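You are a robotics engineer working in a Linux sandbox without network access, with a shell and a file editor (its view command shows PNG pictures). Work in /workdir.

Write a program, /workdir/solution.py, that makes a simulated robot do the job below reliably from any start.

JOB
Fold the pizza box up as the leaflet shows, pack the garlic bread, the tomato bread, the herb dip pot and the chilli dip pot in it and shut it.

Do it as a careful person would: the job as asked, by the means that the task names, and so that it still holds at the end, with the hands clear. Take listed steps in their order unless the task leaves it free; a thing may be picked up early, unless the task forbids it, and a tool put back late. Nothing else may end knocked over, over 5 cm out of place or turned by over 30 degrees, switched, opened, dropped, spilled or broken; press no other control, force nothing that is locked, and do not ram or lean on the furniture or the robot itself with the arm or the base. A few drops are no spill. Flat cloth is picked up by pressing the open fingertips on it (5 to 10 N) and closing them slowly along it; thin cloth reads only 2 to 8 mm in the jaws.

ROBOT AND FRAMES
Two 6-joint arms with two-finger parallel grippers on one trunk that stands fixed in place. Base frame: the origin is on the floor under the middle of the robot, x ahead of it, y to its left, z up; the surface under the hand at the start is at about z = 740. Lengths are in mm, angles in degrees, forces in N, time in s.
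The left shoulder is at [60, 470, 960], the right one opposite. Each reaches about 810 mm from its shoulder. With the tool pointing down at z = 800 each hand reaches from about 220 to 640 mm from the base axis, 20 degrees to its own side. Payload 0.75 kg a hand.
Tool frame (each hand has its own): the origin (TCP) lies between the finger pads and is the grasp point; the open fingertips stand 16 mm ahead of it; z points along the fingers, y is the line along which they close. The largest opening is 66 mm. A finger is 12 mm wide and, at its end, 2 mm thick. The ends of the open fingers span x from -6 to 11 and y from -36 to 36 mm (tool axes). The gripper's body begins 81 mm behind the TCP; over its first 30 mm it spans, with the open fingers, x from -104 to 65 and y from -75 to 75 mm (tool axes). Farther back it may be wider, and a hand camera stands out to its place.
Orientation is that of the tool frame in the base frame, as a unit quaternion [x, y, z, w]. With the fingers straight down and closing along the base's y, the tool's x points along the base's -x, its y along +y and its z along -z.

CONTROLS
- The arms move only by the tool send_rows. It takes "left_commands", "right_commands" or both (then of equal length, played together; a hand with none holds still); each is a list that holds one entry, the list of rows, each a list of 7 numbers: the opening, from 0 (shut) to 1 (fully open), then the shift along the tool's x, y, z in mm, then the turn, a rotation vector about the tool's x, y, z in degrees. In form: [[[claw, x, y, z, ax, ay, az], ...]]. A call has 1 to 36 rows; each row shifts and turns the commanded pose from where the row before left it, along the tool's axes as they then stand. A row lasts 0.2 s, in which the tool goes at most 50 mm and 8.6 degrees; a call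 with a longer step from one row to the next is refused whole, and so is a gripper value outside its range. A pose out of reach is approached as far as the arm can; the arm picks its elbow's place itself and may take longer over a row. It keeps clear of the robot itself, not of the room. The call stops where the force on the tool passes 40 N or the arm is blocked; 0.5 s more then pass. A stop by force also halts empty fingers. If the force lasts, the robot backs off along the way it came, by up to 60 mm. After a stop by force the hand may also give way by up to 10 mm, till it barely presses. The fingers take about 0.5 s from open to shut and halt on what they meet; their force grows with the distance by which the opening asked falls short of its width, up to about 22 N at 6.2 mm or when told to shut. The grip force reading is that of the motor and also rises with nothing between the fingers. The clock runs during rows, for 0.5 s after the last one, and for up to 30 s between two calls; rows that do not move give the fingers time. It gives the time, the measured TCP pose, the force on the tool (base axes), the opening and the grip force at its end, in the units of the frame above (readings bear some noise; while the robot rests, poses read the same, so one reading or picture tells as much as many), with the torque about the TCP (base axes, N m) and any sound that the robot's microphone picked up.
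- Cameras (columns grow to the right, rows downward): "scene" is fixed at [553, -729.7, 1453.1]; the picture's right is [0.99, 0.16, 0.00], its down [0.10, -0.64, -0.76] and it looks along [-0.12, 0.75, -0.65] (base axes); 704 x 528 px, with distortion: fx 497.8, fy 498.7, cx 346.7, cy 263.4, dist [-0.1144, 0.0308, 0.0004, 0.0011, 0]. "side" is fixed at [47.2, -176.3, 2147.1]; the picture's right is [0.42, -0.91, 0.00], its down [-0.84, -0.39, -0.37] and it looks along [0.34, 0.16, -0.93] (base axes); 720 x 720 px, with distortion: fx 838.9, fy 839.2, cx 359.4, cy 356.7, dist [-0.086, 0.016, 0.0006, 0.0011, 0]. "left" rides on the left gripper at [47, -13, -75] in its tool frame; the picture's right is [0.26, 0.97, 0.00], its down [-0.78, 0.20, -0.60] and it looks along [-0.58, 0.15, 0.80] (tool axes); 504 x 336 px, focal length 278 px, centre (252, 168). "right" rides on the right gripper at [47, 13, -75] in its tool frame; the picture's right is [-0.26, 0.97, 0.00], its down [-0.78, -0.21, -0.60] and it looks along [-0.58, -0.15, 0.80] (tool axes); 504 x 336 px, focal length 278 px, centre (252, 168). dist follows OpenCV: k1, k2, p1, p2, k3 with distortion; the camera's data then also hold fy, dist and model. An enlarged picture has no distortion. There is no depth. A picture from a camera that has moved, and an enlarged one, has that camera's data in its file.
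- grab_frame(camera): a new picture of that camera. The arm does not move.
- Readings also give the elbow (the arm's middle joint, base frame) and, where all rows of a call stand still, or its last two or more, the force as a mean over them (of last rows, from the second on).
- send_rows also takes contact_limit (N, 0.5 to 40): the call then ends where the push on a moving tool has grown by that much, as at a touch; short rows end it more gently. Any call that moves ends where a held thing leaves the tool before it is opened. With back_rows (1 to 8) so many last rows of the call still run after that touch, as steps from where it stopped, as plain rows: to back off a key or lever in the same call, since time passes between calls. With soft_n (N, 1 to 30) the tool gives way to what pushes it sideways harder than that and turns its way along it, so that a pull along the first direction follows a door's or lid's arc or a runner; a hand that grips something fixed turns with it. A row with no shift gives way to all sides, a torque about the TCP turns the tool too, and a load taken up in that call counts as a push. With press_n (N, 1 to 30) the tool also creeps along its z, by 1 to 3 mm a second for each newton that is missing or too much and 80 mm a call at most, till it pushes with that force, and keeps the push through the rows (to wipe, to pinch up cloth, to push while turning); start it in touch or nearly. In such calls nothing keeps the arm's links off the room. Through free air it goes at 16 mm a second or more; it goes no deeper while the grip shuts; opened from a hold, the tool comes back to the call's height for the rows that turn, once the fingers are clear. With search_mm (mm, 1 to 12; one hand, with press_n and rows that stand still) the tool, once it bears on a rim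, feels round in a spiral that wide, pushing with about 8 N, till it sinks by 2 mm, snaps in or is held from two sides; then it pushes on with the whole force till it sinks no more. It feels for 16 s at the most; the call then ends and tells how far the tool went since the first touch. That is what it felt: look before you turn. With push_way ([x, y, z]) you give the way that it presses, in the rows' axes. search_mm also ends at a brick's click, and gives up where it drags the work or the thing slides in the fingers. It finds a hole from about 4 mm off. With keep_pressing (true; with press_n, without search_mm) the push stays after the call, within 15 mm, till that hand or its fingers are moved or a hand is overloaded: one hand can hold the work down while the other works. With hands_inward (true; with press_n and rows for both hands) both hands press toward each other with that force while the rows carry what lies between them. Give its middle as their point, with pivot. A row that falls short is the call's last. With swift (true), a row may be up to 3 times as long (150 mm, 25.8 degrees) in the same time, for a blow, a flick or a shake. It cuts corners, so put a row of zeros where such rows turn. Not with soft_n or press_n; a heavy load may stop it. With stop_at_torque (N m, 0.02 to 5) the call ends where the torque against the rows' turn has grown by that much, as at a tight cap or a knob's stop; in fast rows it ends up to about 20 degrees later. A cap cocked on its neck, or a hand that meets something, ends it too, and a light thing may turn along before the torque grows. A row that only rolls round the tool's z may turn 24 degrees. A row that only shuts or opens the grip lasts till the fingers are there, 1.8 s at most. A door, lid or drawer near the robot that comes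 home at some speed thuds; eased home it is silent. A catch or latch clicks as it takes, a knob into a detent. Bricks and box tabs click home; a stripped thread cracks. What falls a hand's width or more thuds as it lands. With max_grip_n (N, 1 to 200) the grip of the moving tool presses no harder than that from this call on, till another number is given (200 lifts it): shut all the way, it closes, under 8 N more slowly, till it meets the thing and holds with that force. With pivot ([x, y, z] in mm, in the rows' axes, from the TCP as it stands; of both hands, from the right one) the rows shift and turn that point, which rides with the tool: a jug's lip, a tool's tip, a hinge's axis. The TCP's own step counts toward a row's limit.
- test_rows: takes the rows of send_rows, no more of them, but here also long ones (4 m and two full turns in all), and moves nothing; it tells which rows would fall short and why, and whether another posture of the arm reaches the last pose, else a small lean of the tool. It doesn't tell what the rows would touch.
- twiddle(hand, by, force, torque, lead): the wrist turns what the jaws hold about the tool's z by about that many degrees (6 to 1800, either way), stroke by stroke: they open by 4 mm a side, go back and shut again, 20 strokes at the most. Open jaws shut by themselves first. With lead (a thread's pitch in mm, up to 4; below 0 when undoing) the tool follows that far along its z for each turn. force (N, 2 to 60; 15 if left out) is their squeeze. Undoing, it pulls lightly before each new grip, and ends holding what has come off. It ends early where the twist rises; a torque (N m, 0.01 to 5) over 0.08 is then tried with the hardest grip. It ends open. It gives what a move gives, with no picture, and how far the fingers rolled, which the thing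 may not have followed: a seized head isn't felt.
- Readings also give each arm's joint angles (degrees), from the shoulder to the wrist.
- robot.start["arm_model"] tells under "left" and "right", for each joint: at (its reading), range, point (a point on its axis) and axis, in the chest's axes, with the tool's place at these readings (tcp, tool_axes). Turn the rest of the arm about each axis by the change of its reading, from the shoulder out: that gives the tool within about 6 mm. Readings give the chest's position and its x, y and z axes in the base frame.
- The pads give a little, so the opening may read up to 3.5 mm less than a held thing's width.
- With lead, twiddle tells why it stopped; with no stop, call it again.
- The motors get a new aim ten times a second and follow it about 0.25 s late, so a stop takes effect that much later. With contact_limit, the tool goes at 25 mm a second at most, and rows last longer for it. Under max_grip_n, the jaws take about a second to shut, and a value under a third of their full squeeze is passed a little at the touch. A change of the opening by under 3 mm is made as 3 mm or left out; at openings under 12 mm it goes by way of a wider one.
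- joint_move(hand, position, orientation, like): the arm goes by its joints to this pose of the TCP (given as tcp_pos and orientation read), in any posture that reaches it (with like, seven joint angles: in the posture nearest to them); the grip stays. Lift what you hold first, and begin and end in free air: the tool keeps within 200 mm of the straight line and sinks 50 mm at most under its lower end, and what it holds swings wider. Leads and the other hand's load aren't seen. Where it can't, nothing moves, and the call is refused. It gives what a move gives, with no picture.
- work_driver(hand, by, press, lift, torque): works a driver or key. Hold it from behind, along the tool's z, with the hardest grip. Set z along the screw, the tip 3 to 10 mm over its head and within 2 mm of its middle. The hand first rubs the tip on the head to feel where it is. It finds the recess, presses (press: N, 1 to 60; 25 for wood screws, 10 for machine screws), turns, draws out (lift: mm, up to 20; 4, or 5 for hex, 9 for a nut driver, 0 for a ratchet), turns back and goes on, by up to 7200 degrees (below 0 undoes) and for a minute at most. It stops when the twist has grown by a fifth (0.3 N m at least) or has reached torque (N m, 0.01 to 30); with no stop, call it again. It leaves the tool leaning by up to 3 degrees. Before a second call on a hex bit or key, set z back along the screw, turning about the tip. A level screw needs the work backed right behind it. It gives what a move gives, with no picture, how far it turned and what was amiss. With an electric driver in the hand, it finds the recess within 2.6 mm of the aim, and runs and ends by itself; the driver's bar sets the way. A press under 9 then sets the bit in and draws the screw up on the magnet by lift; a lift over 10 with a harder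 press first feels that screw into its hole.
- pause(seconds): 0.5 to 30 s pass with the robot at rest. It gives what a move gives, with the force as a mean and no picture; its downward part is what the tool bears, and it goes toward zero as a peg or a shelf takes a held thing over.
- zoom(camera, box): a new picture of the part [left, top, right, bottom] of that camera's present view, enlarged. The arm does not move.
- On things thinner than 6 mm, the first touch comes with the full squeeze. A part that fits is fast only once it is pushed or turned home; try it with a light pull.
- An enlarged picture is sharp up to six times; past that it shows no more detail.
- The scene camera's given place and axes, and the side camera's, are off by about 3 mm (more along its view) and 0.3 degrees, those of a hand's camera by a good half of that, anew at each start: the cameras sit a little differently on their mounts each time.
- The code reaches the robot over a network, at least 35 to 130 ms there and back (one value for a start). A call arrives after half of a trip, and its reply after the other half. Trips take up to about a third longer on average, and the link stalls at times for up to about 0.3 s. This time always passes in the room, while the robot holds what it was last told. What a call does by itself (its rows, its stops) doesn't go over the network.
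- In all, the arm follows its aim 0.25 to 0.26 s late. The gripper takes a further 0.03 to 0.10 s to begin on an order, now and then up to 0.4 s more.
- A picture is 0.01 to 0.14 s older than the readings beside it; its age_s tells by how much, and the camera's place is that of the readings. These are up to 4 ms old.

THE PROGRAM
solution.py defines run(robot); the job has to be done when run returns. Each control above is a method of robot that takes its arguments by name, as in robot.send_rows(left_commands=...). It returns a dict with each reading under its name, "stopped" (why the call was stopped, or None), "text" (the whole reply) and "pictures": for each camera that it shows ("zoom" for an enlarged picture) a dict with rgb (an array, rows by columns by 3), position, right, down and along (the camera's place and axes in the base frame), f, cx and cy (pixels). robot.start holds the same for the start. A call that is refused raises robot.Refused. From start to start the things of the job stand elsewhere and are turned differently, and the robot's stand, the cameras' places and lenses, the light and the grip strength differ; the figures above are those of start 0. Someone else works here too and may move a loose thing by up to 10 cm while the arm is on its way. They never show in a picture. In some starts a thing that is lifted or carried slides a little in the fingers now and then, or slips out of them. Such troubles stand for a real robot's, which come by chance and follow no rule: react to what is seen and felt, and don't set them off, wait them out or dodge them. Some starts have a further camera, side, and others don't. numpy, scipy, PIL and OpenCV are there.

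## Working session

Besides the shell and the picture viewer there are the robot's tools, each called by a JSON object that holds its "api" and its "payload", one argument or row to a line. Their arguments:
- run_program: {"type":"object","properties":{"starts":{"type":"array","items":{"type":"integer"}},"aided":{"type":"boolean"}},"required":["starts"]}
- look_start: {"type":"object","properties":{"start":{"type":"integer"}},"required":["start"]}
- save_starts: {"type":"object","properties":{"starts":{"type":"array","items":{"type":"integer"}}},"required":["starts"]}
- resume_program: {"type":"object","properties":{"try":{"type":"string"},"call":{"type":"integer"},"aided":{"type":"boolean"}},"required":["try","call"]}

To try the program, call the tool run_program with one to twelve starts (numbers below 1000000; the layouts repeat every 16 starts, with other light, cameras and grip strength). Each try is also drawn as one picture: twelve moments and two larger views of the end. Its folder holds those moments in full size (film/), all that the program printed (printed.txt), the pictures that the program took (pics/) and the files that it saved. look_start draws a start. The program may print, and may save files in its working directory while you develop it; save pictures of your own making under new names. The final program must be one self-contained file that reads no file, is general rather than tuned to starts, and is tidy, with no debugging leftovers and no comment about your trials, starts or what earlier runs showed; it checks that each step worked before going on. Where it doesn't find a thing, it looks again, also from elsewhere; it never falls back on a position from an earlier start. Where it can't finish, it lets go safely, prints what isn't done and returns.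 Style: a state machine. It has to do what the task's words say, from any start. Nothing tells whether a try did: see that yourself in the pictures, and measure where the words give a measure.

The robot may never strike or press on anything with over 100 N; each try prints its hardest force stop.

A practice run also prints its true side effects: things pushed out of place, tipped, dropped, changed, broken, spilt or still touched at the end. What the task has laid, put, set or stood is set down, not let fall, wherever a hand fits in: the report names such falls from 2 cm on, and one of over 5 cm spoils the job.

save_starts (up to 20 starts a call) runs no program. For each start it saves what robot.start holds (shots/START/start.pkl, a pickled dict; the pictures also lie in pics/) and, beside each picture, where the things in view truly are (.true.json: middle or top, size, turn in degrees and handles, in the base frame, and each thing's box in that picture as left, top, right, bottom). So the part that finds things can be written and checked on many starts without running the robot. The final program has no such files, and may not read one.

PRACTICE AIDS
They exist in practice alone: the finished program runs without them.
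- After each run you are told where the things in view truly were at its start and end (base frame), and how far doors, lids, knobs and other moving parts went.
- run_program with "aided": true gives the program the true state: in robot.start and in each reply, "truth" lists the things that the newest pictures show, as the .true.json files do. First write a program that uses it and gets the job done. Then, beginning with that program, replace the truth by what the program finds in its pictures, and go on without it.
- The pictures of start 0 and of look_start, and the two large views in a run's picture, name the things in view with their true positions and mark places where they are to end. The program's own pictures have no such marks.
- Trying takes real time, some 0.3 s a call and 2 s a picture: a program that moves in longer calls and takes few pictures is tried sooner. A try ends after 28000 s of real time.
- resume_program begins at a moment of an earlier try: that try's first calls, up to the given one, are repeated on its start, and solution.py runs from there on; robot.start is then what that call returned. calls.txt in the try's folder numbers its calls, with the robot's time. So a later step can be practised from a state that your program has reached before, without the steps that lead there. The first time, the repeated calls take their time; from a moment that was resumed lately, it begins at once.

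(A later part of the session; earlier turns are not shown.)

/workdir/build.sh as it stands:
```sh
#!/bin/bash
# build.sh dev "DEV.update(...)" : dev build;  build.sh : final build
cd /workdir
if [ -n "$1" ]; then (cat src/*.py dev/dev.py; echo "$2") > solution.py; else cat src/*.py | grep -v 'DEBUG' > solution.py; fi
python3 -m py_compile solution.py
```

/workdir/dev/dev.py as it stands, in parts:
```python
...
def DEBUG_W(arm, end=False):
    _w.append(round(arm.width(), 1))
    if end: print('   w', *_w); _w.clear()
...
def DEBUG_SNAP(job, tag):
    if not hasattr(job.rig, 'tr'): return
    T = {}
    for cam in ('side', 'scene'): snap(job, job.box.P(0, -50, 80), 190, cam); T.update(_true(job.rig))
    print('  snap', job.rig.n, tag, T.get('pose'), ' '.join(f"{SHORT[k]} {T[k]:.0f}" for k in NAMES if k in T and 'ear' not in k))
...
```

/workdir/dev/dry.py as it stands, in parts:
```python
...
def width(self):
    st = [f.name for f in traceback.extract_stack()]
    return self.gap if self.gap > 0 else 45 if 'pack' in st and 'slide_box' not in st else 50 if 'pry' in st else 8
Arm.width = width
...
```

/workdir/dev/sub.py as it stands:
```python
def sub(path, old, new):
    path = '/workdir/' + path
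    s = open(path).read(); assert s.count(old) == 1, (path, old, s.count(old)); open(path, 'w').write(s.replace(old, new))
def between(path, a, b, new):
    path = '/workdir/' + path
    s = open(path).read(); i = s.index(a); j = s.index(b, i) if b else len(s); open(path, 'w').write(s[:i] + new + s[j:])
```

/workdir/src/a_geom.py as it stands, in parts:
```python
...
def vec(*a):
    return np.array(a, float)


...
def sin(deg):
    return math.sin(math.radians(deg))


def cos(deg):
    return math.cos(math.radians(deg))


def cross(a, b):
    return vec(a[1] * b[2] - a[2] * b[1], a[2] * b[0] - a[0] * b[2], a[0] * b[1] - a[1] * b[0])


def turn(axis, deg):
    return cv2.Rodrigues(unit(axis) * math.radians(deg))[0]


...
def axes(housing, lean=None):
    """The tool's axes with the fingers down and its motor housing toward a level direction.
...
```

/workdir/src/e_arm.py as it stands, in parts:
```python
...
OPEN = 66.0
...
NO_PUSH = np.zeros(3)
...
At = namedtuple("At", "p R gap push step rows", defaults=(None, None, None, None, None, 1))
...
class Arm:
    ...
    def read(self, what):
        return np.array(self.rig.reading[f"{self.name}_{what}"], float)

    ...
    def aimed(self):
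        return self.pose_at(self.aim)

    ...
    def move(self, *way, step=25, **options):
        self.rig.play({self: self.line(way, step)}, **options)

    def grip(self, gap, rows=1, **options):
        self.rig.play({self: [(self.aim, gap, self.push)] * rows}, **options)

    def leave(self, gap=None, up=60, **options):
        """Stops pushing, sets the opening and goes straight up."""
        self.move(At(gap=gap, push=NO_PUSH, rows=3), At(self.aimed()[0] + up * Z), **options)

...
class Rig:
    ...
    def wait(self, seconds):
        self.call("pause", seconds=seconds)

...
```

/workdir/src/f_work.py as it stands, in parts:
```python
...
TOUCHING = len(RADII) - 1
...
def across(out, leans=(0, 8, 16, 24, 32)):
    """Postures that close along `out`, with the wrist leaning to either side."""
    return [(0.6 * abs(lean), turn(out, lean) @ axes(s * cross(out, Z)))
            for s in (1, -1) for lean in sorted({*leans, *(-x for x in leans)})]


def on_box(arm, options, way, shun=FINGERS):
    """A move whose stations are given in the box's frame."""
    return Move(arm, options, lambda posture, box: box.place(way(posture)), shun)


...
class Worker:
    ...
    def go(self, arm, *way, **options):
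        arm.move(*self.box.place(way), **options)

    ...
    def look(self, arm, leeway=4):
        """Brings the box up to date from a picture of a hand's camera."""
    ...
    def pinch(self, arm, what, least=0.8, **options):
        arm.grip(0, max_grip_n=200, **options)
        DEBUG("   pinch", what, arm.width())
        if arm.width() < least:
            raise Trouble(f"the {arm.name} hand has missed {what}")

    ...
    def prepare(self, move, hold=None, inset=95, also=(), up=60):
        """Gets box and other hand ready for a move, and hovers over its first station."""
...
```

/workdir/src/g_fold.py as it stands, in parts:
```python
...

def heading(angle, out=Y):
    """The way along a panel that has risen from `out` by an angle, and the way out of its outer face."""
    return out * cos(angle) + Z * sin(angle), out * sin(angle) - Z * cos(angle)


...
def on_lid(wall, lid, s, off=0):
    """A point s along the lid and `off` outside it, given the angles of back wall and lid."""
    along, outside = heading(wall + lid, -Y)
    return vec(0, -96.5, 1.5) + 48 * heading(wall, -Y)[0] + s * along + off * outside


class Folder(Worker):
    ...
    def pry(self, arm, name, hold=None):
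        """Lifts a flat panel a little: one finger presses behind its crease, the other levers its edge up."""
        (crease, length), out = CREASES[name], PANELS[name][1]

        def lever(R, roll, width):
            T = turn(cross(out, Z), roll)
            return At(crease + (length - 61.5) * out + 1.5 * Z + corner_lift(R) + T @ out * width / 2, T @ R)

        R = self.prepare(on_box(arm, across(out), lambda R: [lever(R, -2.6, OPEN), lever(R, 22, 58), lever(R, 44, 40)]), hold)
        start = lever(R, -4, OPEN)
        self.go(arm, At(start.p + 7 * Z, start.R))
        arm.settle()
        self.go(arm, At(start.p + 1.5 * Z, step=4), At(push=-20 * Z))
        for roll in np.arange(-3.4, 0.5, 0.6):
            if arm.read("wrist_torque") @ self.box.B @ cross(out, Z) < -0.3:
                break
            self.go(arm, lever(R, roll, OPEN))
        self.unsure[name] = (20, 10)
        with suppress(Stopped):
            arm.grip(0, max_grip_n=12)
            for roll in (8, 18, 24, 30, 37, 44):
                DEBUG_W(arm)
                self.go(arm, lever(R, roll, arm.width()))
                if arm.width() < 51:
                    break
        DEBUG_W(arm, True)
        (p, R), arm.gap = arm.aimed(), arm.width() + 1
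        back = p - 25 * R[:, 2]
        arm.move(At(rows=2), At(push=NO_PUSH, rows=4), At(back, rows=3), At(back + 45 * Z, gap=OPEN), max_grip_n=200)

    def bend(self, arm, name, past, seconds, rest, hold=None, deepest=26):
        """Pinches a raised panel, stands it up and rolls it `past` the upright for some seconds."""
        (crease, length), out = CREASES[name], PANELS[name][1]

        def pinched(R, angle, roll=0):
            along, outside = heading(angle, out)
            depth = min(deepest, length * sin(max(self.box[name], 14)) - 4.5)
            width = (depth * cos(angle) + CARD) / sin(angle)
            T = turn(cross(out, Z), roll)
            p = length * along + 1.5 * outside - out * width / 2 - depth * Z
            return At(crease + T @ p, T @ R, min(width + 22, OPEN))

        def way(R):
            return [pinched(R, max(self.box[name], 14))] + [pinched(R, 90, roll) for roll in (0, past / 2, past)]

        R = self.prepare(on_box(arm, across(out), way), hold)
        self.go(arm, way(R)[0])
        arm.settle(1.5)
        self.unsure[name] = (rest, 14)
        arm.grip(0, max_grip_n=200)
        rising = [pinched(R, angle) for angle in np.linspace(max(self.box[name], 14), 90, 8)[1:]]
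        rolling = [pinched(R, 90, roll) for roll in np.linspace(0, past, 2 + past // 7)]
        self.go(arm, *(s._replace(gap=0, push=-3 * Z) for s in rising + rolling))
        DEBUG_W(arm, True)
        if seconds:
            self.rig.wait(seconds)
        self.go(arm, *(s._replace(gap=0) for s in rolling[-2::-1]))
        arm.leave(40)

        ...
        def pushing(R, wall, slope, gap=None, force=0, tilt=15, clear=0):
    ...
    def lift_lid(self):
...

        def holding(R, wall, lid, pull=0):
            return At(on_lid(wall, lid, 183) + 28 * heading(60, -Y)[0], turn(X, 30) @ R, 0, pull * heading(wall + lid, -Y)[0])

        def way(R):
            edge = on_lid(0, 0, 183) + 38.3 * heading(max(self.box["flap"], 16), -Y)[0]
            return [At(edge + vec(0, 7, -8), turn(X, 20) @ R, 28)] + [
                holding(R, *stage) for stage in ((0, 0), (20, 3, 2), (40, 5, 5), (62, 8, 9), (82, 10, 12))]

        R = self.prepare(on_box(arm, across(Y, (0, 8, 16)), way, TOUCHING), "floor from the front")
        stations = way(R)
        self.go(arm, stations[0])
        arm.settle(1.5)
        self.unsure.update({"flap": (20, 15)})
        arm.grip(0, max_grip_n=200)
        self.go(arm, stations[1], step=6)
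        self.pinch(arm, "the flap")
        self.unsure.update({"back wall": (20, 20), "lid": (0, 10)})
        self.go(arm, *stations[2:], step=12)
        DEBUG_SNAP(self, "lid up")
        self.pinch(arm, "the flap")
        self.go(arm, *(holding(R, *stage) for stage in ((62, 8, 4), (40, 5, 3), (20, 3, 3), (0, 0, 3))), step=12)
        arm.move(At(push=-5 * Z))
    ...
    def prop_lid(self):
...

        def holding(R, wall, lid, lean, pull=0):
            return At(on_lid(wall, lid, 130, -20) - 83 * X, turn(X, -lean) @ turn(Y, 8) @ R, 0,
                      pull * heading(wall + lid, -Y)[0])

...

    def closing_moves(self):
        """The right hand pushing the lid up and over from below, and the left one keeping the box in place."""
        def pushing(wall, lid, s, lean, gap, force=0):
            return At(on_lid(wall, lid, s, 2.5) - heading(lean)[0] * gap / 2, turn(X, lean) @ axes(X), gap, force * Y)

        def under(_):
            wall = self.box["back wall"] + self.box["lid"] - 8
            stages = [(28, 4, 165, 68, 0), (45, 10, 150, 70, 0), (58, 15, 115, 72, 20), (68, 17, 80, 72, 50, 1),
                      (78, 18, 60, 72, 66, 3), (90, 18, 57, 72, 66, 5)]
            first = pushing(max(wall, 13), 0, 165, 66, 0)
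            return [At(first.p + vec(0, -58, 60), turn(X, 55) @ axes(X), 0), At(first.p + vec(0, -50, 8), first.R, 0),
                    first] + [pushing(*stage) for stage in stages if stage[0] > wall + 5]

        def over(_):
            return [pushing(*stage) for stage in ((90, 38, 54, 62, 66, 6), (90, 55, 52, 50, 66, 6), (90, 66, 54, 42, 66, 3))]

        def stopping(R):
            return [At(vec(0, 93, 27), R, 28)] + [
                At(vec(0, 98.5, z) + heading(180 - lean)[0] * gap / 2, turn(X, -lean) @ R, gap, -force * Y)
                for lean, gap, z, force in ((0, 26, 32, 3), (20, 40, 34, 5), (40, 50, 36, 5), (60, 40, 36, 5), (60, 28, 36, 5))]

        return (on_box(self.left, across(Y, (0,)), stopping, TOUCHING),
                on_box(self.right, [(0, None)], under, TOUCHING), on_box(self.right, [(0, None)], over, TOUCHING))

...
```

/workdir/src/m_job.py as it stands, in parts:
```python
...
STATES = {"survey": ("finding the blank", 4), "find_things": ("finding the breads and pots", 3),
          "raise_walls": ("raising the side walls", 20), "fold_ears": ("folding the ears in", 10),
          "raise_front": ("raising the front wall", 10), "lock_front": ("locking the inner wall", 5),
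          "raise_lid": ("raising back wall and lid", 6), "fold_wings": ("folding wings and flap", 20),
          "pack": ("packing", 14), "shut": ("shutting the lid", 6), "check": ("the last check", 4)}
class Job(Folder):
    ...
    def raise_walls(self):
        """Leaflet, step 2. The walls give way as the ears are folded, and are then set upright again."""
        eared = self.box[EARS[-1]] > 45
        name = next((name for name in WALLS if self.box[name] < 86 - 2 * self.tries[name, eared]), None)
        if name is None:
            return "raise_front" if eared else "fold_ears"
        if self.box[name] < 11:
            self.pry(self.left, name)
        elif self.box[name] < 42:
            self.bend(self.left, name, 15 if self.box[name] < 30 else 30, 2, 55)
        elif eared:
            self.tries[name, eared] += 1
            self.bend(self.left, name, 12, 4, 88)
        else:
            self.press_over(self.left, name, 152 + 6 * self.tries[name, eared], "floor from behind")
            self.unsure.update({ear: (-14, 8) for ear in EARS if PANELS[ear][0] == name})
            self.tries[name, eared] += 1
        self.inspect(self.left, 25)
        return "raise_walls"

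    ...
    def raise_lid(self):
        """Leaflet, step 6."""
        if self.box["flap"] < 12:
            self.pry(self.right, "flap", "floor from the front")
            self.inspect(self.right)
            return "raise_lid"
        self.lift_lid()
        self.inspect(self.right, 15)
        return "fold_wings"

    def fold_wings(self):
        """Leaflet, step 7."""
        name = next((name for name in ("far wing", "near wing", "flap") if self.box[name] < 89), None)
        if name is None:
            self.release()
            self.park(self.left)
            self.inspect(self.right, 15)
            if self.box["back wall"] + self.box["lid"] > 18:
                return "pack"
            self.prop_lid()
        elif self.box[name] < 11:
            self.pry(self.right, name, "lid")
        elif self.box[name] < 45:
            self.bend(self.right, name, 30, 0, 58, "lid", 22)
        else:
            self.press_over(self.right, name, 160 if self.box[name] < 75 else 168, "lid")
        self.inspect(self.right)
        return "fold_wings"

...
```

```bash
cd /workdir && python3 - <<'E'
exec(open('dev/sub.py').read())
G='src/g_fold.py'
between(G, '''        self.go(arm, At(start.p + 1.5 * Z, step=4), At(push=-20 * Z))
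''', '''    def bend(''', '''        self.unsure[name] = (20, 10)
        with suppress(Stopped):
            self.go(arm, At(start.p + 1.5 * Z, step=4), At(push=-21 * Z))
            for roll in np.arange(-3.4, 0.5, 0.6):
                if arm.read("wrist_torque") @ self.box.B @ cross(out, Z) < -0.3:
                    break
                self.go(arm, lever(R, roll, OPEN))
            self.go(arm, At(push=-21 * Z - 4.5 * out))
            arm.grip(0, max_grip_n=17)
            DEBUG_W(arm)
            behind, rolls = np.clip(arm.width() - length, 0, 26), np.linspace(3.5, 44.5, 8)
            widths = [behind * cos(roll) + math.sqrt(length**2 - (behind * sin(roll))**2) for roll in rolls]
            arm.gap = min(widths[-1] - 3, widths[0] - 8)
            self.go(arm, *(lever(R, roll, width)._replace(push=-21 * Z - 4.5 * out * (roll < 20))
                           for roll, width in zip(rolls, widths)), At(push=-14 * Z, rows=5))
            DEBUG_W(arm)
        DEBUG_W(arm, True)
        p, R = arm.aimed()
        back = p - 25 * R[:, 2]
        arm.move(At(gap=min(arm.width() + 7, OPEN), push=-4 * Z, rows=4), At(push=NO_PUSH), At(back, rows=3),
                 At(back + 45 * Z, gap=OPEN), max_grip_n=200)

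''')
between(G, '''        def holding(R, wall, lid, lean, pull=0):
''', '''    def closing_moves''', '''        def holding(R, wall, lid, pull=0):
            return At(on_lid(wall, lid, 105, -20) - 83 * X, turn(X, 18 - 0.5 * (wall + lid)) @ turn(Y, 8) @ R, 0,
                      pull * heading(wall + lid, -Y)[0])

        def way(R):
            wall = self.box["back wall"]
            return [holding(R, wall, self.box["lid"])._replace(gap=30)] + [
                holding(R, *stage) for stage in ((22, 3, 3), (42, 5, 7), (66, 6, 10)) if stage[0] > wall]

        R = self.prepare(on_box(arm, across(X, (0,)), way, TOUCHING), "floor from the front")
        self.go(arm, way(R)[0])
        self.pinch(arm, "the wing")
        self.unsure.update({"back wall": (20, 12), "lid": (0, 6), **{name: (self.box[name], 12) for name in LID_EDGES}})
        self.go(arm, *way(R)[1:], step=10)
        DEBUG_SNAP(self, "propping")
        self.rig.wait(8)
        self.go(arm, holding(R, 48, 4, 3), holding(R, 32, 1), step=10)
        DEBUG_SNAP(self, "lowered")
        arm.leave(30)

''')
sub(G, '''def heading(angle''', '''LID_EDGES = ("far wing", "near wing", "flap")


def heading(angle''')
sub(G, '''38.3)}


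LID''', '''38.3)}
LID''')
between(G, '''            wall = self.box["back wall"] + self.box["lid"] - 8
''', '''        def over(_)''', '''            wall = min(self.box["back wall"] + self.box["lid"], 40)
            stages = [(18, 1, 165, 64, 0), (28, 4, 165, 68, 0), (45, 10, 150, 70, 0), (58, 15, 115, 72, 20),
                      (68, 17, 80, 72, 50, 1), (78, 18, 60, 72, 66, 3), (90, 18, 57, 72, 66, 5)]
            first = pushing(max(wall - 5, 4), 0, 168, np.interp(wall, [9, 18], [50, 66]), 0)
            return [At(first.p + vec(0, -50, 60), turn(X, 50) @ axes(X), 0), At(first.p + vec(0, -38, 3), first.R, 0),
                    first] + [pushing(*stage) for stage in stages if stage[0] > wall]

''')
M='src/m_job.py'
sub(M, '''("far wing", "near wing", "flap")''', 'LID_EDGES')
sub(M, '''self.box["lid"] > 18:''', '''self.box["lid"] > 10:''')
sub(M, '''        if self.box[name] < 11:
            self.pry(self.left, name)''', '''        if self.box[name] < 15:
            self.pry(self.left, name)''')
sub(M, '''        elif self.box[name] < 11:
            self.pry(self.right''', '''        elif self.box[name] < 15:
            self.pry(self.right''')
sub(M, '''self.box["flap"] < 12''', '''self.box["flap"] < 15''')
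sub(M, '"raising the side walls", 20', '"raising the side walls", 32')
sub(M, '"raising the front wall", 10', '"raising the front wall", 16')
sub(M, '"raising back wall and lid", 6', '"raising back wall and lid", 12')
sub(M, '"folding wings and flap", 20', '"folding wings and flap", 36')
sub('dev/dry.py', "50 if 'pry' in st", "60 if 'pry' in st")
E
EXTRA=/workdir/dev/why.py python3 dev/dry.py 083_start0 424 2>&1 | cut -c1-200 | grep -v "^==" | tail -70;  ./build.sh dev "DEV.update(max_trouble=1, resume=('075_start0',424))" && echo built
```

```text
resume 083_start0 424
   posture right 9 5
     limits prepare pry other 9
slide [390.7 126.4   0.2] to [420. 155.   0.]
   pinch the front wall 8
   posture right 11 0
     limits prepare bend high 11
     limits prepare pry high 13
     limits run run high 13
slide [420. 155.   0.] to [375.  65.   0.]
   pinch the front wall 8
     limits run run high 15
slide [375.  65.   0.] to [375. 185.   0.]
   pinch the front wall 8
   pinch the front wall 8
The box is folded, packed and shut.
built
```

{"api": "resume_program", "payload": {
  "try": "075_start0",
  "call": 424,
  "aided": true
}}

```text
start 0: the program ran to its end; ended at 1362 s after 196 calls; force stops 0; side effects: pizza lid is still touched; picture: runs/089_start0/film.png
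truly, at the start (base frame, mm): pizza box middle [421.0, 93.0, 741.0], turned 170.0 degrees; garlic bread middle [545.0, 350.0, 750.0], turned -57.0 degrees; pizza box inside top [421.0, 91.0, 743.0], turned 170.0 degrees; tomato bread middle [670.0, 433.0, 750.0], turned -63.0 degrees; herb dip pot middle [491.0, -306.0, 751.0], turned -114.0 degrees; chilli dip pot middle [623.0, -308.0, 751.0], turned -76.0 degrees; pizza box right front ear middle [328.0, 233.0, 741.0], turned to -0.0 degrees (shut 90.0, open 0.0); pizza box front wall middle [441.0, 212.0, 741.0], turned to -0.0 degrees (shut 90.0, open 0.0); pizza box wall top middle [446.0, 239.0, 741.0], turned to -0.0 degrees (shut 90.0, open 0.0); pizza box inner wall middle [450.0, 265.0, 741.0], turned to 0.0 degrees (shut 90.0, open 0.0); pizza box right side middle [307.0, 112.0, 741.0], turned to 0.0 degrees (shut 90.0, open 0.0); pizza box lid middle [382.0, -140.0, 741.0], turned to 0.0 degrees (shut 90.0, open 0.0); pizza box right lid wing middle [277.0, -126.0, 741.0], turned to 0.0 degrees (shut 90.0, open 0.0); pizza box back wall middle [401.0, -26.0, 741.0], turned to -0.0 degrees (shut 90.0, open 0.0); pizza box right back ear middle [287.0, -7.0, 741.0], turned to 0.0 degrees (shut 90.0, open 0.0); pizza box lid flap middle [364.0, -250.0, 741.0], turned to 0.0 degrees (shut 90.0, open 0.0)
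truly, at the end (base frame, mm): pizza box middle [367.0, 100.0, 769.0], turned -176.0 degrees; garlic bread middle [545.0, 350.0, 750.0], turned -57.0 degrees; pizza box inside top [368.0, 98.0, 770.0], turned -176.0 degrees; tomato bread middle [670.0, 433.0, 750.0], turned -63.0 degrees; herb dip pot middle [491.0, -306.0, 751.0], turned -114.0 degrees; chilli dip pot middle [623.0, -308.0, 751.0], turned -76.0 degrees; pizza box back wall middle [375.0, -17.0, 741.0], turned to 16.4 degrees (shut 90.0, open 0.0); pizza box right lid wing middle [299.0, -141.0, 760.0], turned to 97.1 degrees (shut 90.0, open 0.0); pizza box lid middle [383.0, -132.0, 741.0], turned to 0.1 degrees (shut 90.0, open 0.0); pizza box right back ear middle [310.0, -1.0, 765.0], turned to 88.8 degrees (shut 90.0, open 0.0); pizza box left back ear middle [439.0, 8.0, 766.0], turned to 88.9 degrees (shut 90.0, open 0.0); pizza box left lid wing middle [466.0, -130.0, 760.0], turned to 102.5 degrees (shut 90.0, open 0.0); pizza box lid flap middle [389.0, -221.0, 761.0], turned to 94.8 degrees (shut 90.0, open 0.0); pizza box right side middle [277.0, 87.0, 792.0], turned to 91.1 degrees (shut 90.0, open 0.0); pizza box left side middle [460.0, 99.0, 792.0], turned to 88.8 degrees (shut 90.0, open 0.0); pump barrel middle [405.0, -382.0, 794.0], turned -90.0 degrees
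truly, parts that move: pizza box right front ear turns from 90 (shut) to 0 (open) degrees: -0 at the start, -0 to 89.6 on the way, 89.6 at the end; pizza box front wall turns from 90 (shut) to 0 (open) degrees: -0 at the start, -0 to 89.6 on the way, 89.5 at the end; pizza box wall top turns from 90 (shut) to 0 (open) degrees: -0 at the start, -0 to 84.4 on the way, 82.5 at the end; pizza box inner wall turns from 90 (shut) to 0 (open) degrees: 0 at the start, 0 to 97.2 on the way, 96.5 at the end; pizza box right side turns from 90 (shut) to 0 (open) degrees: 0 at the start, 0 to 91.5 on the way, 91.1 at the end; pizza box lid turns from 90 (shut) to 0 (open) degrees: 0 at the start, -6 to 9 on the way, 0.1 at the end; pizza box right lid wing turns from 90 (shut) to 0 (open) degrees: 0 at the start, 0 to 172 on the way, 97.1 at the end; pizza box back wall turns from 90 (shut) to 0 (open) degrees: -0 at the start, -0 to 74.2 on the way, 16.4 at the end
While folding wings and flap: the box does not look as expected
While folding wings and flap: the box does not look as expected
HALT
```

```bash
cd /workdir && cat > dev/log.sh <<'E'
#!/bin/bash
# log.sh [run] : the log without plain looks
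R=$(ls -d /workdir/runs/$1* | tail -1)
grep -v "^  look.*] *$" $R/log.txt | sed -e 's/ real=[0-9]*//' -e 's/\[ */[/g' -e 's/  */ /g' | cut -c1-${2:-170}
E
chmod +x dev/log.sh; dev/log.sh
```

```text
resume 075_start0 424
== fold_wings @424 t=925
 posture right 9 5
 look 430 r 1.00/54 [391.9 126.5 0. ] err [1.9 1.5 0. ] tip 6/0 BW 0/0 lid 2/0
 w 61.3 46.5 46.5
 astray right [-4.3 -18.3 -35.7]
 look 448 r 0.96/195 [392.6 124.9 -1.8] err [1.6 0.9 0.2] fWg 12/14
== fold_wings @448 t=965
 posture right 9 5
 look 454 r 1.00/52 [393.3 125.9 -2.1] err [2.3 1.9 -0.1] tip 3/0 BW 0/0 lid 1/0
 w 57.7 47.3 47.3
 astray right [-4.7 -19.6 -35.6]
 look 468 r 0.93/185 [395.9 122.5 -4.6] err [0.9 1.5 -0.6] fWg 40/39
== fold_wings @468 t=1002
slide [395.9 122.5 -4.6] to [420. 155. 0.]
 look 472 l 0.97/31 [397.3 123.9 -4.8] err [2.3 2.9 -0.8] BW 15/0 lid -3
 pinch the front wall 8.7
 posture right 11 0
 look 483 r 0.95/35 [421.7 154.6 0.6] err [1.7 2.6 -0.4] tip 6/1
 w 2.2
 look 491 r 0.93/198 [423.9 151.6 -1.7] err [1.9 0.6 0.3] fWg 63/61
== fold_wings @491 t=1054
 miss [-3.2 -2.9 -8.3] F [5.4 2.9 10.7]
 look 501 r 0.96/207 [423.9 151.6 -1.9] err [1.9 0.6 0.1] fWg 104/103
== fold_wings @501 t=1085
 w 59.4 46.8 46.8
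 look 519 r 0.95/217 [420.5 155.3 1. ] err [1.5 1.3 0. ] nWg 28/28
== fold_wings @519 t=1120
 w 2.2
 look 529 r 0.97/212 [420.7 154.9 1. ] err [1.7 0.9 0. ] nWg 61/59
== fold_wings @529 t=1150
 miss [-2.4 -3. -7.3] F [-2. 0.5 6.6]
 look 539 r 0.98/247 [420.7 155.1 1. ] err [1.7 1.1 0. ] nWg 103/102
== fold_wings @539 t=1181
 w 2.0
 look 551 r 0.98/252 [420.6 156. 1.1] err [2.6 2. 0.1] flap 60/60
== fold_wings @551 t=1207
 miss [-5.3 -2.8 -8.9] F [-1.7 -2.4 5.3]
 look 561 r 0.98/271 [420.5 156.4 1.1] err [2.5 2.4 0.1] flap 102/103
== fold_wings @561 t=1233
 look 565 r 0.93/336 [420.2 155.8 1.1] err [1.2 1.8 0.1] BW 2/0 lid -0/1
slide [420.2 155.8 1.1] to [375. 110. 0.]
 pinch the front wall 8.7
 pinch the wing 2.2
 snap 585 propping [368. 99. 3.] tip 2 fW 89 FW 90 IW 96 BW 74 lid -6 flap 96
 snap 589 lowered [368. 101. 3.] tip 0 fW 89 FW 90 IW 96 BW 28 lid 9 flap 95
 look 592 r 0.90/203 [369.2 103.9 2.8] err [1.2 2.9 -0.2] BW 21/23 lid 1 nWg 39 fWg 103 flap 98/95
== fold_wings @592 t=1301
 look 598 r 0.33/3 [376.8 106.1 7.1] err [9.8 8.1 4.1] tip 6/18 BW 0/18 nWg 39/97
While folding wings and flap: the box does not look as expected
 at look < hover < prepare < bend < fold_wings
 snap 600 trouble [367. 98. 3.] tip 18 fW 89 BW 18 lid 0 fWg 102 flap 95
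 look 614 * 0.89/775 [369.7 106.2 3.6] err [2.7 2.2 -0.4] BW 19/18 lid -5/-3 nWg 39/97
== fold_wings @614 t=1350
 look 618 r 0.27/3 [377.1 107.4 7.7] err [10.1 7.4 3.7] tip 6/16 BW 0/16 nWg 39/97
While folding wings and flap: the box does not look as expected
 at look < hover < prepare < bend < fold_wings
 snap 620 trouble [367. 100. 4.] tip 16 fW 89 BW 16 lid 0 fWg 102 flap 95
HALT
```

```bash
cd /workdir && cat dev/looks.py | head -30; cat src/b_cam.py; python3 dev/looks.py 089_start0:592 089_start0:598
```

```text
import sys; exec(open('/workdir/dev/vis.py').read())
ims=[]
for a in sys.argv[1:]:
    run,n=a.split(':'); d=pickle.load(open(glob.glob(f'/workdir/runs/{run}*/look_{int(n):04d}.pkl')[0],'rb'))
    for v in d['views']:
        im=draw(mkview(v),Box(d['after'])); cv2.putText(im,a,(4,16),0,0.5,(255,255,0),1); ims.append(im)
mosaic(ims,min(3,len(ims)) if len(ims)!=4 else 2)
# ------------------------------------------------------------------- cameras

class View:
    """A picture, what its colours tell, and the camera that took it."""

    def __init__(self, picture):
        self.rgb = np.asarray(picture["rgb"])
        self.p = np.array(picture["position"], float)
        self.R = np.column_stack([picture["right"], picture["down"], picture["along"]])
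        self.f = vec(picture["f"], picture.get("fy", picture["f"]))
        self.c = vec(picture["cx"], picture["cy"])
        self.dist = np.array(picture["dist"], float) if "dist" in picture else None
        self.size = vec(*self.rgb.shape[1::-1])
        self.doubt = vec(1.5, 1.5, 1.5)
        self.smooth = cv2.GaussianBlur(self.rgb.astype(np.float32), (0, 0), 0.7)
        bright = self.smooth.sum(-1)
        self.light = np.log(bright + 40)
        self.warm = self.smooth[..., 0] - self.smooth[..., 2]
        tint = self.warm / (bright + 60)
        robot = ((self.smooth.max(-1) < 75) & (np.abs(self.warm) < 16)).astype(np.uint8)
        self.hidden = cv2.dilate(cv2.erode(robot, np.ones((5, 5))), np.ones((11, 11)))
        self.card = np.clip((tint - 0.06) / 0.04, 0, 1)
        self.table = np.clip((-tint - 0.05) / 0.04, 0, 1) * (self.smooth[..., 2] > self.smooth[..., 1])
        evidence = (1.25 * self.card - 0.75 * self.table - 0.25) * (1 - self.hidden)
        self.evidence = cv2.resize(evidence.astype(np.float32), None, fx=0.5, fy=0.5, interpolation=cv2.INTER_AREA)

    def placed(self, p, R):
        other = object.__new__(View)
        other.__dict__.update(self.__dict__, p=p, R=R)
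        return other

    def moved(self, x, about):
        """The view from a camera that is shifted by x[:3] and turned by x[3:] about a point."""
        R = from_rotvec(x[3:])
        return self.placed(about + R @ (self.p - about) + x[:3], R @ self.R)

    def depth(self, P):
        return (P - self.p) @ self.R[:, 2]

    def project(self, P):
        d = (P - self.p) @ self.R
        a = d[..., :2] / np.maximum(d[..., 2:], 1e-3)
        if self.dist is not None:
            k1, k2, p1, p2, k3 = self.dist
            x, y = np.clip(a[..., 0], -1.5, 1.5), np.clip(a[..., 1], -1.5, 1.5)
            r = x * x + y * y
            s = 1 + k1 * r + k2 * r * r + k3 * r**3
            a = np.stack([x * s + 2 * p1 * x * y + p2 * (r + 2 * x * x),
                          y * s + p1 * (r + 2 * y * y) + 2 * p2 * x * y], -1)
        return self.c + self.f * a

    def normals(self, P, along, out):
        """Pixels of edge points, and the picture's unit vectors across the edge, to the side `out`."""
        q = self.project(P)
        n = (self.project(P + along) - q)[:, ::-1] * [1, -1]
        n /= np.maximum(np.linalg.norm(n, axis=1), 1e-9)[:, None]
        return q, n * np.where(((self.project(P + out) - q) * n).sum(1) < 0, -1, 1)[:, None]

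    def mask(self, polygons, scale=1.0):
        """The pixels that some flat polygons cover."""
        mask = np.zeros((self.size[::-1] * scale).round().astype(int), np.uint8)
        for P in polygons:
            d = self.depth(P) - 20
            if d.min() < 0:
                ahead = []
                for a, b, da, db in zip(P, np.roll(P, -1, 0), d, np.roll(d, -1)):
                    ahead += [a] * int(da > 0) + [a + (b - a) * da / (da - db + 1e-9)] * int(da * db < 0)
                P = np.array(ahead)
            if len(P):
                cv2.fillPoly(mask, [((self.project(P) * scale - 0.5) * 16).astype(np.int32)], 1, shift=4)
        return mask

    def from_above(self, image, corner, shape, mm, z):
        """An image as it lies on a level plane, zero where unseen. Index i runs along x, j along y."""
        i, j = np.indices(shape)
        q = self.project(np.stack([corner[0] + mm * i, corner[1] + mm * j, np.full(shape, z)], -1)) - 0.5
        return cv2.remap(image.astype(np.float32), np.clip(q, -9, 9999).astype(np.float32), None, cv2.INTER_LINEAR)


def sample(image, pixels, order=1, outside=np.nan):
    return map_coordinates(image, [pixels[..., 1] - 0.5, pixels[..., 0] - 0.5], order=order, cval=outside)


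def falls(image, hidden, q, n, reach):
    """Offsets along the normals, and how steeply the image falls at each."""
    s = np.arange(-reach - 1.5, reach + 1.6, 0.5)
    line = q[:, None] + s[None, :, None] * n[:, None]
    profile = sample(image, line)
    return s[2:-2], np.nan_to_num(profile[:, :-4] - profile[:, 4:]) * (sample(hidden, line[:, 2:-2], 0, 1) == 0)


def steepest(s, fall, least):
    """The offset of the steepest near fall along each normal, and which of them are clear edges."""
    k = np.clip(np.argmax(fall * np.exp(-(s / s[-1])**2 / 2), 1), 1, len(s) - 2)
    a, b, c = (fall[np.arange(len(k)), k + i] for i in (-1, 0, 1))
    offset = s[k] + 0.25 * np.clip((a - c) / np.minimum(a - 2 * b + c, -1e-6), -2, 2)
    return offset, (b > least) & (a > 0) & (c > 0)
```

View /tmp/a.png

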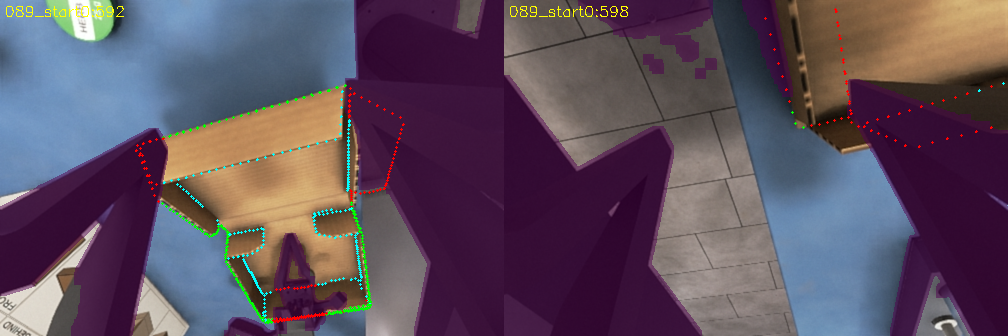

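```bash
cd /workdir && ls && wc -l src/*.py && cat build.sh && cat src/a_geom.py src/b_cam.py
```

```text
__pycache__
backup
build.sh
dev
exp
old
pics
runs
shots
solution.py
src
start0
t1.py
t2.py
t3.py
t4.py
t5.py
t6.py
t7.py
t8.py
t9.py
  163 src/a_geom.py
   99 src/b_cam.py
  298 src/c_box.py
  138 src/d_room.py
  276 src/e_arm.py
  330 src/f_work.py
  387 src/g_fold.py
  303 src/m_job.py
 1994 total
#!/bin/bash
# build.sh dev "DEV.update(...)" : dev build;  build.sh : final build
cd /workdir
if [ -n "$1" ]; then (cat src/*.py dev/dev.py; echo "$2") > solution.py; else cat src/*.py | grep -v 'DEBUG' > solution.py; fi
python3 -m py_compile solution.py
"""Folds a pizza box from its blank, packs two breads and two dip pots in it and shuts it."""
import math
from collections import Counter, namedtuple
from contextlib import suppress

import cv2
import numpy as np
from scipy.ndimage import distance_transform_edt, map_coordinates
from scipy.optimize import least_squares
from scipy.spatial.distance import cdist
from scipy.spatial.transform import Rotation

TABLE = 740.0
X, Y, Z = np.eye(3)
HANDS = ("left", "right")


class Trouble(Exception):
    """A move has not gone as planned."""


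class Stopped(Trouble):
    """The robot has cut a move short."""


class NoRoom(Trouble):
    """A move cannot be made wherever the box is put."""


# ------------------------------------------------------------------ geometry

def vec(*a):
    return np.array(a, float)


def unit(v):
    v = np.asarray(v, float)
    return v / np.linalg.norm(v)


def sin(deg):
    return math.sin(math.radians(deg))


def cos(deg):
    return math.cos(math.radians(deg))


def cross(a, b):
    return vec(a[1] * b[2] - a[2] * b[1], a[2] * b[0] - a[0] * b[2], a[0] * b[1] - a[1] * b[0])


def turn(axis, deg):
    return cv2.Rodrigues(unit(axis) * math.radians(deg))[0]


def rotvec(R):
    return np.degrees(Rotation.from_matrix(R).as_rotvec())


def from_rotvec(w):
    return cv2.Rodrigues(np.radians(w))[0]


def rx(a):
    c, s = math.cos(a), math.sin(a)
    return np.array([[1, 0, 0], [0, c, -s], [0, s, c]])


def ry(a):
    c, s = math.cos(a), math.sin(a)
    return np.array([[c, 0, s], [0, 1, 0], [-s, 0, c]])


def rz(a):
    c, s = math.cos(a), math.sin(a)
    return np.array([[c, -s, 0], [s, c, 0], [0, 0, 1]])


def axes(housing, lean=None):
    """The tool's axes with the fingers down and its motor housing toward a level direction.

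    With `lean`, the wrist leans toward that vector by as many degrees as it is long."""
    R = np.column_stack([-housing, cross(Z, housing), -Z])
    if lean is not None and np.any(lean):
        R = turn(cross(Z, lean), np.linalg.norm(lean)) @ R
    return R


def jacobian(f, x, step=0.01):
    r = f(x)
    return r, np.column_stack([(f(x + step * e) - r) / step for e in np.eye(len(x))])


# ---------------------------------------------------------------- kinematics

MIRROR = {"left": vec(-1, 1, 1, -1, 1, -1), "right": np.ones(6)}
LOW = np.radians([-175, -104, 2, -175, -105, -175])
HIGH = np.radians([175, 70, 178, 175, 126, 175])
UPPER, FORE, HAND = vec(60, 0, 300), 300.0, 199.8
FLANGE = np.array([[0, 0, 1], [0, 1, 0], [-1, 0, 0.0]])
ERROR_SPREAD = np.r_[1.5, 0.7, 0.7, 4, 2, 4, 5, 5, 3, 4, 2, 2, 1, 1, 1, 2, 2, 2, 0.2, 0.2, 0.2]
STIFFNESS = vec(2.0, 4.6, 4.0, 1.65, 2.2, 0.5)
NO_ERROR = np.zeros(len(ERROR_SPREAD))


def links(shoulder, q, e=NO_ERROR):
    """Elbow, wrist, TCP, tool axes and joint axes of an arm whose build is off by e."""
    q = q + np.radians(e[:6])
    r1 = rz(q[0])
    r2 = r1 @ ry(q[1])
    r3 = r2 @ ry(q[2] - math.pi / 2)
    r4 = r3 @ rx(q[3])
    r5 = r4 @ ry(q[4])
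    r6 = r5 @ rx(q[5])
    elbow = shoulder + e[6:9] + r1[:, 0] * e[9] + r2 @ UPPER + r2[:, 2] * e[10]
    wrist = elbow + r3[:, 0] * (FORE + e[11]) + r4 @ e[12:15]
    R = r6 @ FLANGE
    tcp = wrist + R[:, 2] * HAND + R @ e[15:18]
    if e is not NO_ERROR:
        R = R @ from_rotvec(e[18:])
    return elbow, wrist, tcp, R, np.array([Z, r2[:, 1], r3[:, 1], r4[:, 0], r5[:, 1], r6[:, 0]])


def forward(shoulder, q, e=NO_ERROR):
    return links(shoulder, q, e)[2:4]


def inverse(shoulder, p, R, like):
    """The joint angles of a pose with the wrist set as in `like`, or None if it is out of reach."""
    w = p - HAND * R[:, 2] - shoulder
    out = math.hypot(w[0], w[1])
    d, upper, bend = math.hypot(out, w[2]), np.linalg.norm(UPPER), math.atan2(UPPER[0], UPPER[2])
    if not 100 < d < upper + FORE - 0.1:
        return None
    q1 = math.atan2(w[1], w[0])
    q2 = math.atan2(out, w[2]) - math.acos((upper**2 + d * d - FORE**2) / (2 * upper * d)) - bend
    q3 = math.pi - math.acos((upper**2 + FORE**2 - d * d) / (2 * upper * FORE)) + bend
    M = (rz(q1) @ ry(q2 + q3 - math.pi / 2)).T @ R @ FLANGE.T
    q = vec(q1, q2, q3, math.atan2(M[1, 0], -M[2, 0]), math.acos(max(-1, min(1, M[0, 0]))),
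            math.atan2(M[0, 1], M[0, 2]))
    if like[4] < 0:
        q[3:] = q[3] - math.copysign(math.pi, q[3]), -q[4], q[5] + math.pi
    q[5] += 2 * math.pi * round((like[5] - q[5]) / (2 * math.pi))
    return q


def give_way(shoulder, q, force):
    """How far each joint's aim has to lie beyond it for the fingertips to push with a force."""
    elbow, wrist, tcp, R, axes = links(shoulder, q)
    levers = (tcp + 16 * R[:, 2] - np.array([shoulder, shoulder, elbow, wrist, wrist, wrist])) / 1000
    return np.radians((np.cross(levers, force) * axes).sum(1) / STIFFNESS)


def sag_and_friction(shoulder, q):
    """How far each joint gives way to the arm's weight, and half of its dead band."""
    elbow, wrist, tcp, R, axes = links(shoulder, q)
    arms = np.array([elbow - shoulder, wrist - elbow, tcp - wrist, 100 * R[:, 0]]) / 1000
    give = np.array([[0, 0, 0, 0], [3.35, 2.05, 0.88, 0], [0, 1.58, 0.65, 0],
                     [0, 0, 2.47, -0.91], [0, 0, 1.85, -1.07], [0, 0, 0, 0]])
    sag = (np.cross(give @ arms, -Z) * axes).sum(1)
    return np.radians(sag), np.radians([0.26, 0.13 + 0.51 * abs(sag[1]), 0.45, 0.17, 0.15, 0.3])

# ------------------------------------------------------------------- cameras

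class View:
    """A picture, what its colours tell, and the camera that took it."""

    def __init__(self, picture):
        self.rgb = np.asarray(picture["rgb"])
        self.p = np.array(picture["position"], float)
        self.R = np.column_stack([picture["right"], picture["down"], picture["along"]])
        self.f = vec(picture["f"], picture.get("fy", picture["f"]))
        self.c = vec(picture["cx"], picture["cy"])
        self.dist = np.array(picture["dist"], float) if "dist" in picture else None
        self.size = vec(*self.rgb.shape[1::-1])
        self.doubt = vec(1.5, 1.5, 1.5)
        self.smooth = cv2.GaussianBlur(self.rgb.astype(np.float32), (0, 0), 0.7)
        bright = self.smooth.sum(-1)
        self.light = np.log(bright + 40)
        self.warm = self.smooth[..., 0] - self.smooth[..., 2]
        tint = self.warm / (bright + 60)
        robot = ((self.smooth.max(-1) < 75) & (np.abs(self.warm) < 16)).astype(np.uint8)
        self.hidden = cv2.dilate(cv2.erode(robot, np.ones((5, 5))), np.ones((11, 11)))
        self.card = np.clip((tint - 0.06) / 0.04, 0, 1)
        self.table = np.clip((-tint - 0.05) / 0.04, 0, 1) * (self.smooth[..., 2] > self.smooth[..., 1])
        evidence = (1.25 * self.card - 0.75 * self.table - 0.25) * (1 - self.hidden)
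        self.evidence = cv2.resize(evidence.astype(np.float32), None, fx=0.5, fy=0.5, interpolation=cv2.INTER_AREA)

    def placed(self, p, R):
        other = object.__new__(View)
        other.__dict__.update(self.__dict__, p=p, R=R)
        return other

    def moved(self, x, about):
        """The view from a camera that is shifted by x[:3] and turned by x[3:] about a point."""
        R = from_rotvec(x[3:])
        return self.placed(about + R @ (self.p - about) + x[:3], R @ self.R)

    def depth(self, P):
        return (P - self.p) @ self.R[:, 2]

    def project(self, P):
        d = (P - self.p) @ self.R
        a = d[..., :2] / np.maximum(d[..., 2:], 1e-3)
        if self.dist is not None:
            k1, k2, p1, p2, k3 = self.dist
            x, y = np.clip(a[..., 0], -1.5, 1.5), np.clip(a[..., 1], -1.5, 1.5)
            r = x * x + y * y
            s = 1 + k1 * r + k2 * r * r + k3 * r**3
            a = np.stack([x * s + 2 * p1 * x * y + p2 * (r + 2 * x * x),
                          y * s + p1 * (r + 2 * y * y) + 2 * p2 * x * y], -1)
        return self.c + self.f * a

    def normals(self, P, along, out):
        """Pixels of edge points, and the picture's unit vectors across the edge, to the side `out`."""
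        q = self.project(P)
        n = (self.project(P + along) - q)[:, ::-1] * [1, -1]
        n /= np.maximum(np.linalg.norm(n, axis=1), 1e-9)[:, None]
        return q, n * np.where(((self.project(P + out) - q) * n).sum(1) < 0, -1, 1)[:, None]

    def mask(self, polygons, scale=1.0):
        """The pixels that some flat polygons cover."""
        mask = np.zeros((self.size[::-1] * scale).round().astype(int), np.uint8)
        for P in polygons:
            d = self.depth(P) - 20
            if d.min() < 0:
                ahead = []
                for a, b, da, db in zip(P, np.roll(P, -1, 0), d, np.roll(d, -1)):
                    ahead += [a] * int(da > 0) + [a + (b - a) * da / (da - db + 1e-9)] * int(da * db < 0)
                P = np.array(ahead)
            if len(P):
                cv2.fillPoly(mask, [((self.project(P) * scale - 0.5) * 16).astype(np.int32)], 1, shift=4)
        return mask

    def from_above(self, image, corner, shape, mm, z):
        """An image as it lies on a level plane, zero where unseen. Index i runs along x, j along y."""
        i, j = np.indices(shape)
        q = self.project(np.stack([corner[0] + mm * i, corner[1] + mm * j, np.full(shape, z)], -1)) - 0.5
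        return cv2.remap(image.astype(np.float32), np.clip(q, -9, 9999).astype(np.float32), None, cv2.INTER_LINEAR)


def sample(image, pixels, order=1, outside=np.nan):
    return map_coordinates(image, [pixels[..., 1] - 0.5, pixels[..., 0] - 0.5], order=order, cval=outside)


def falls(image, hidden, q, n, reach):
    """Offsets along the normals, and how steeply the image falls at each."""
    s = np.arange(-reach - 1.5, reach + 1.6, 0.5)
    line = q[:, None] + s[None, :, None] * n[:, None]
    profile = sample(image, line)
    return s[2:-2], np.nan_to_num(profile[:, :-4] - profile[:, 4:]) * (sample(hidden, line[:, 2:-2], 0, 1) == 0)


def steepest(s, fall, least):
    """The offset of the steepest near fall along each normal, and which of them are clear edges."""
    k = np.clip(np.argmax(fall * np.exp(-(s / s[-1])**2 / 2), 1), 1, len(s) - 2)
    a, b, c = (fall[np.arange(len(k)), k + i] for i in (-1, 0, 1))
    offset = s[k] + 0.25 * np.clip((a - c) / np.minimum(a - 2 * b + c, -1e-6), -2, 2)
    return offset, (b > least) & (a > 0) & (c > 0)
```

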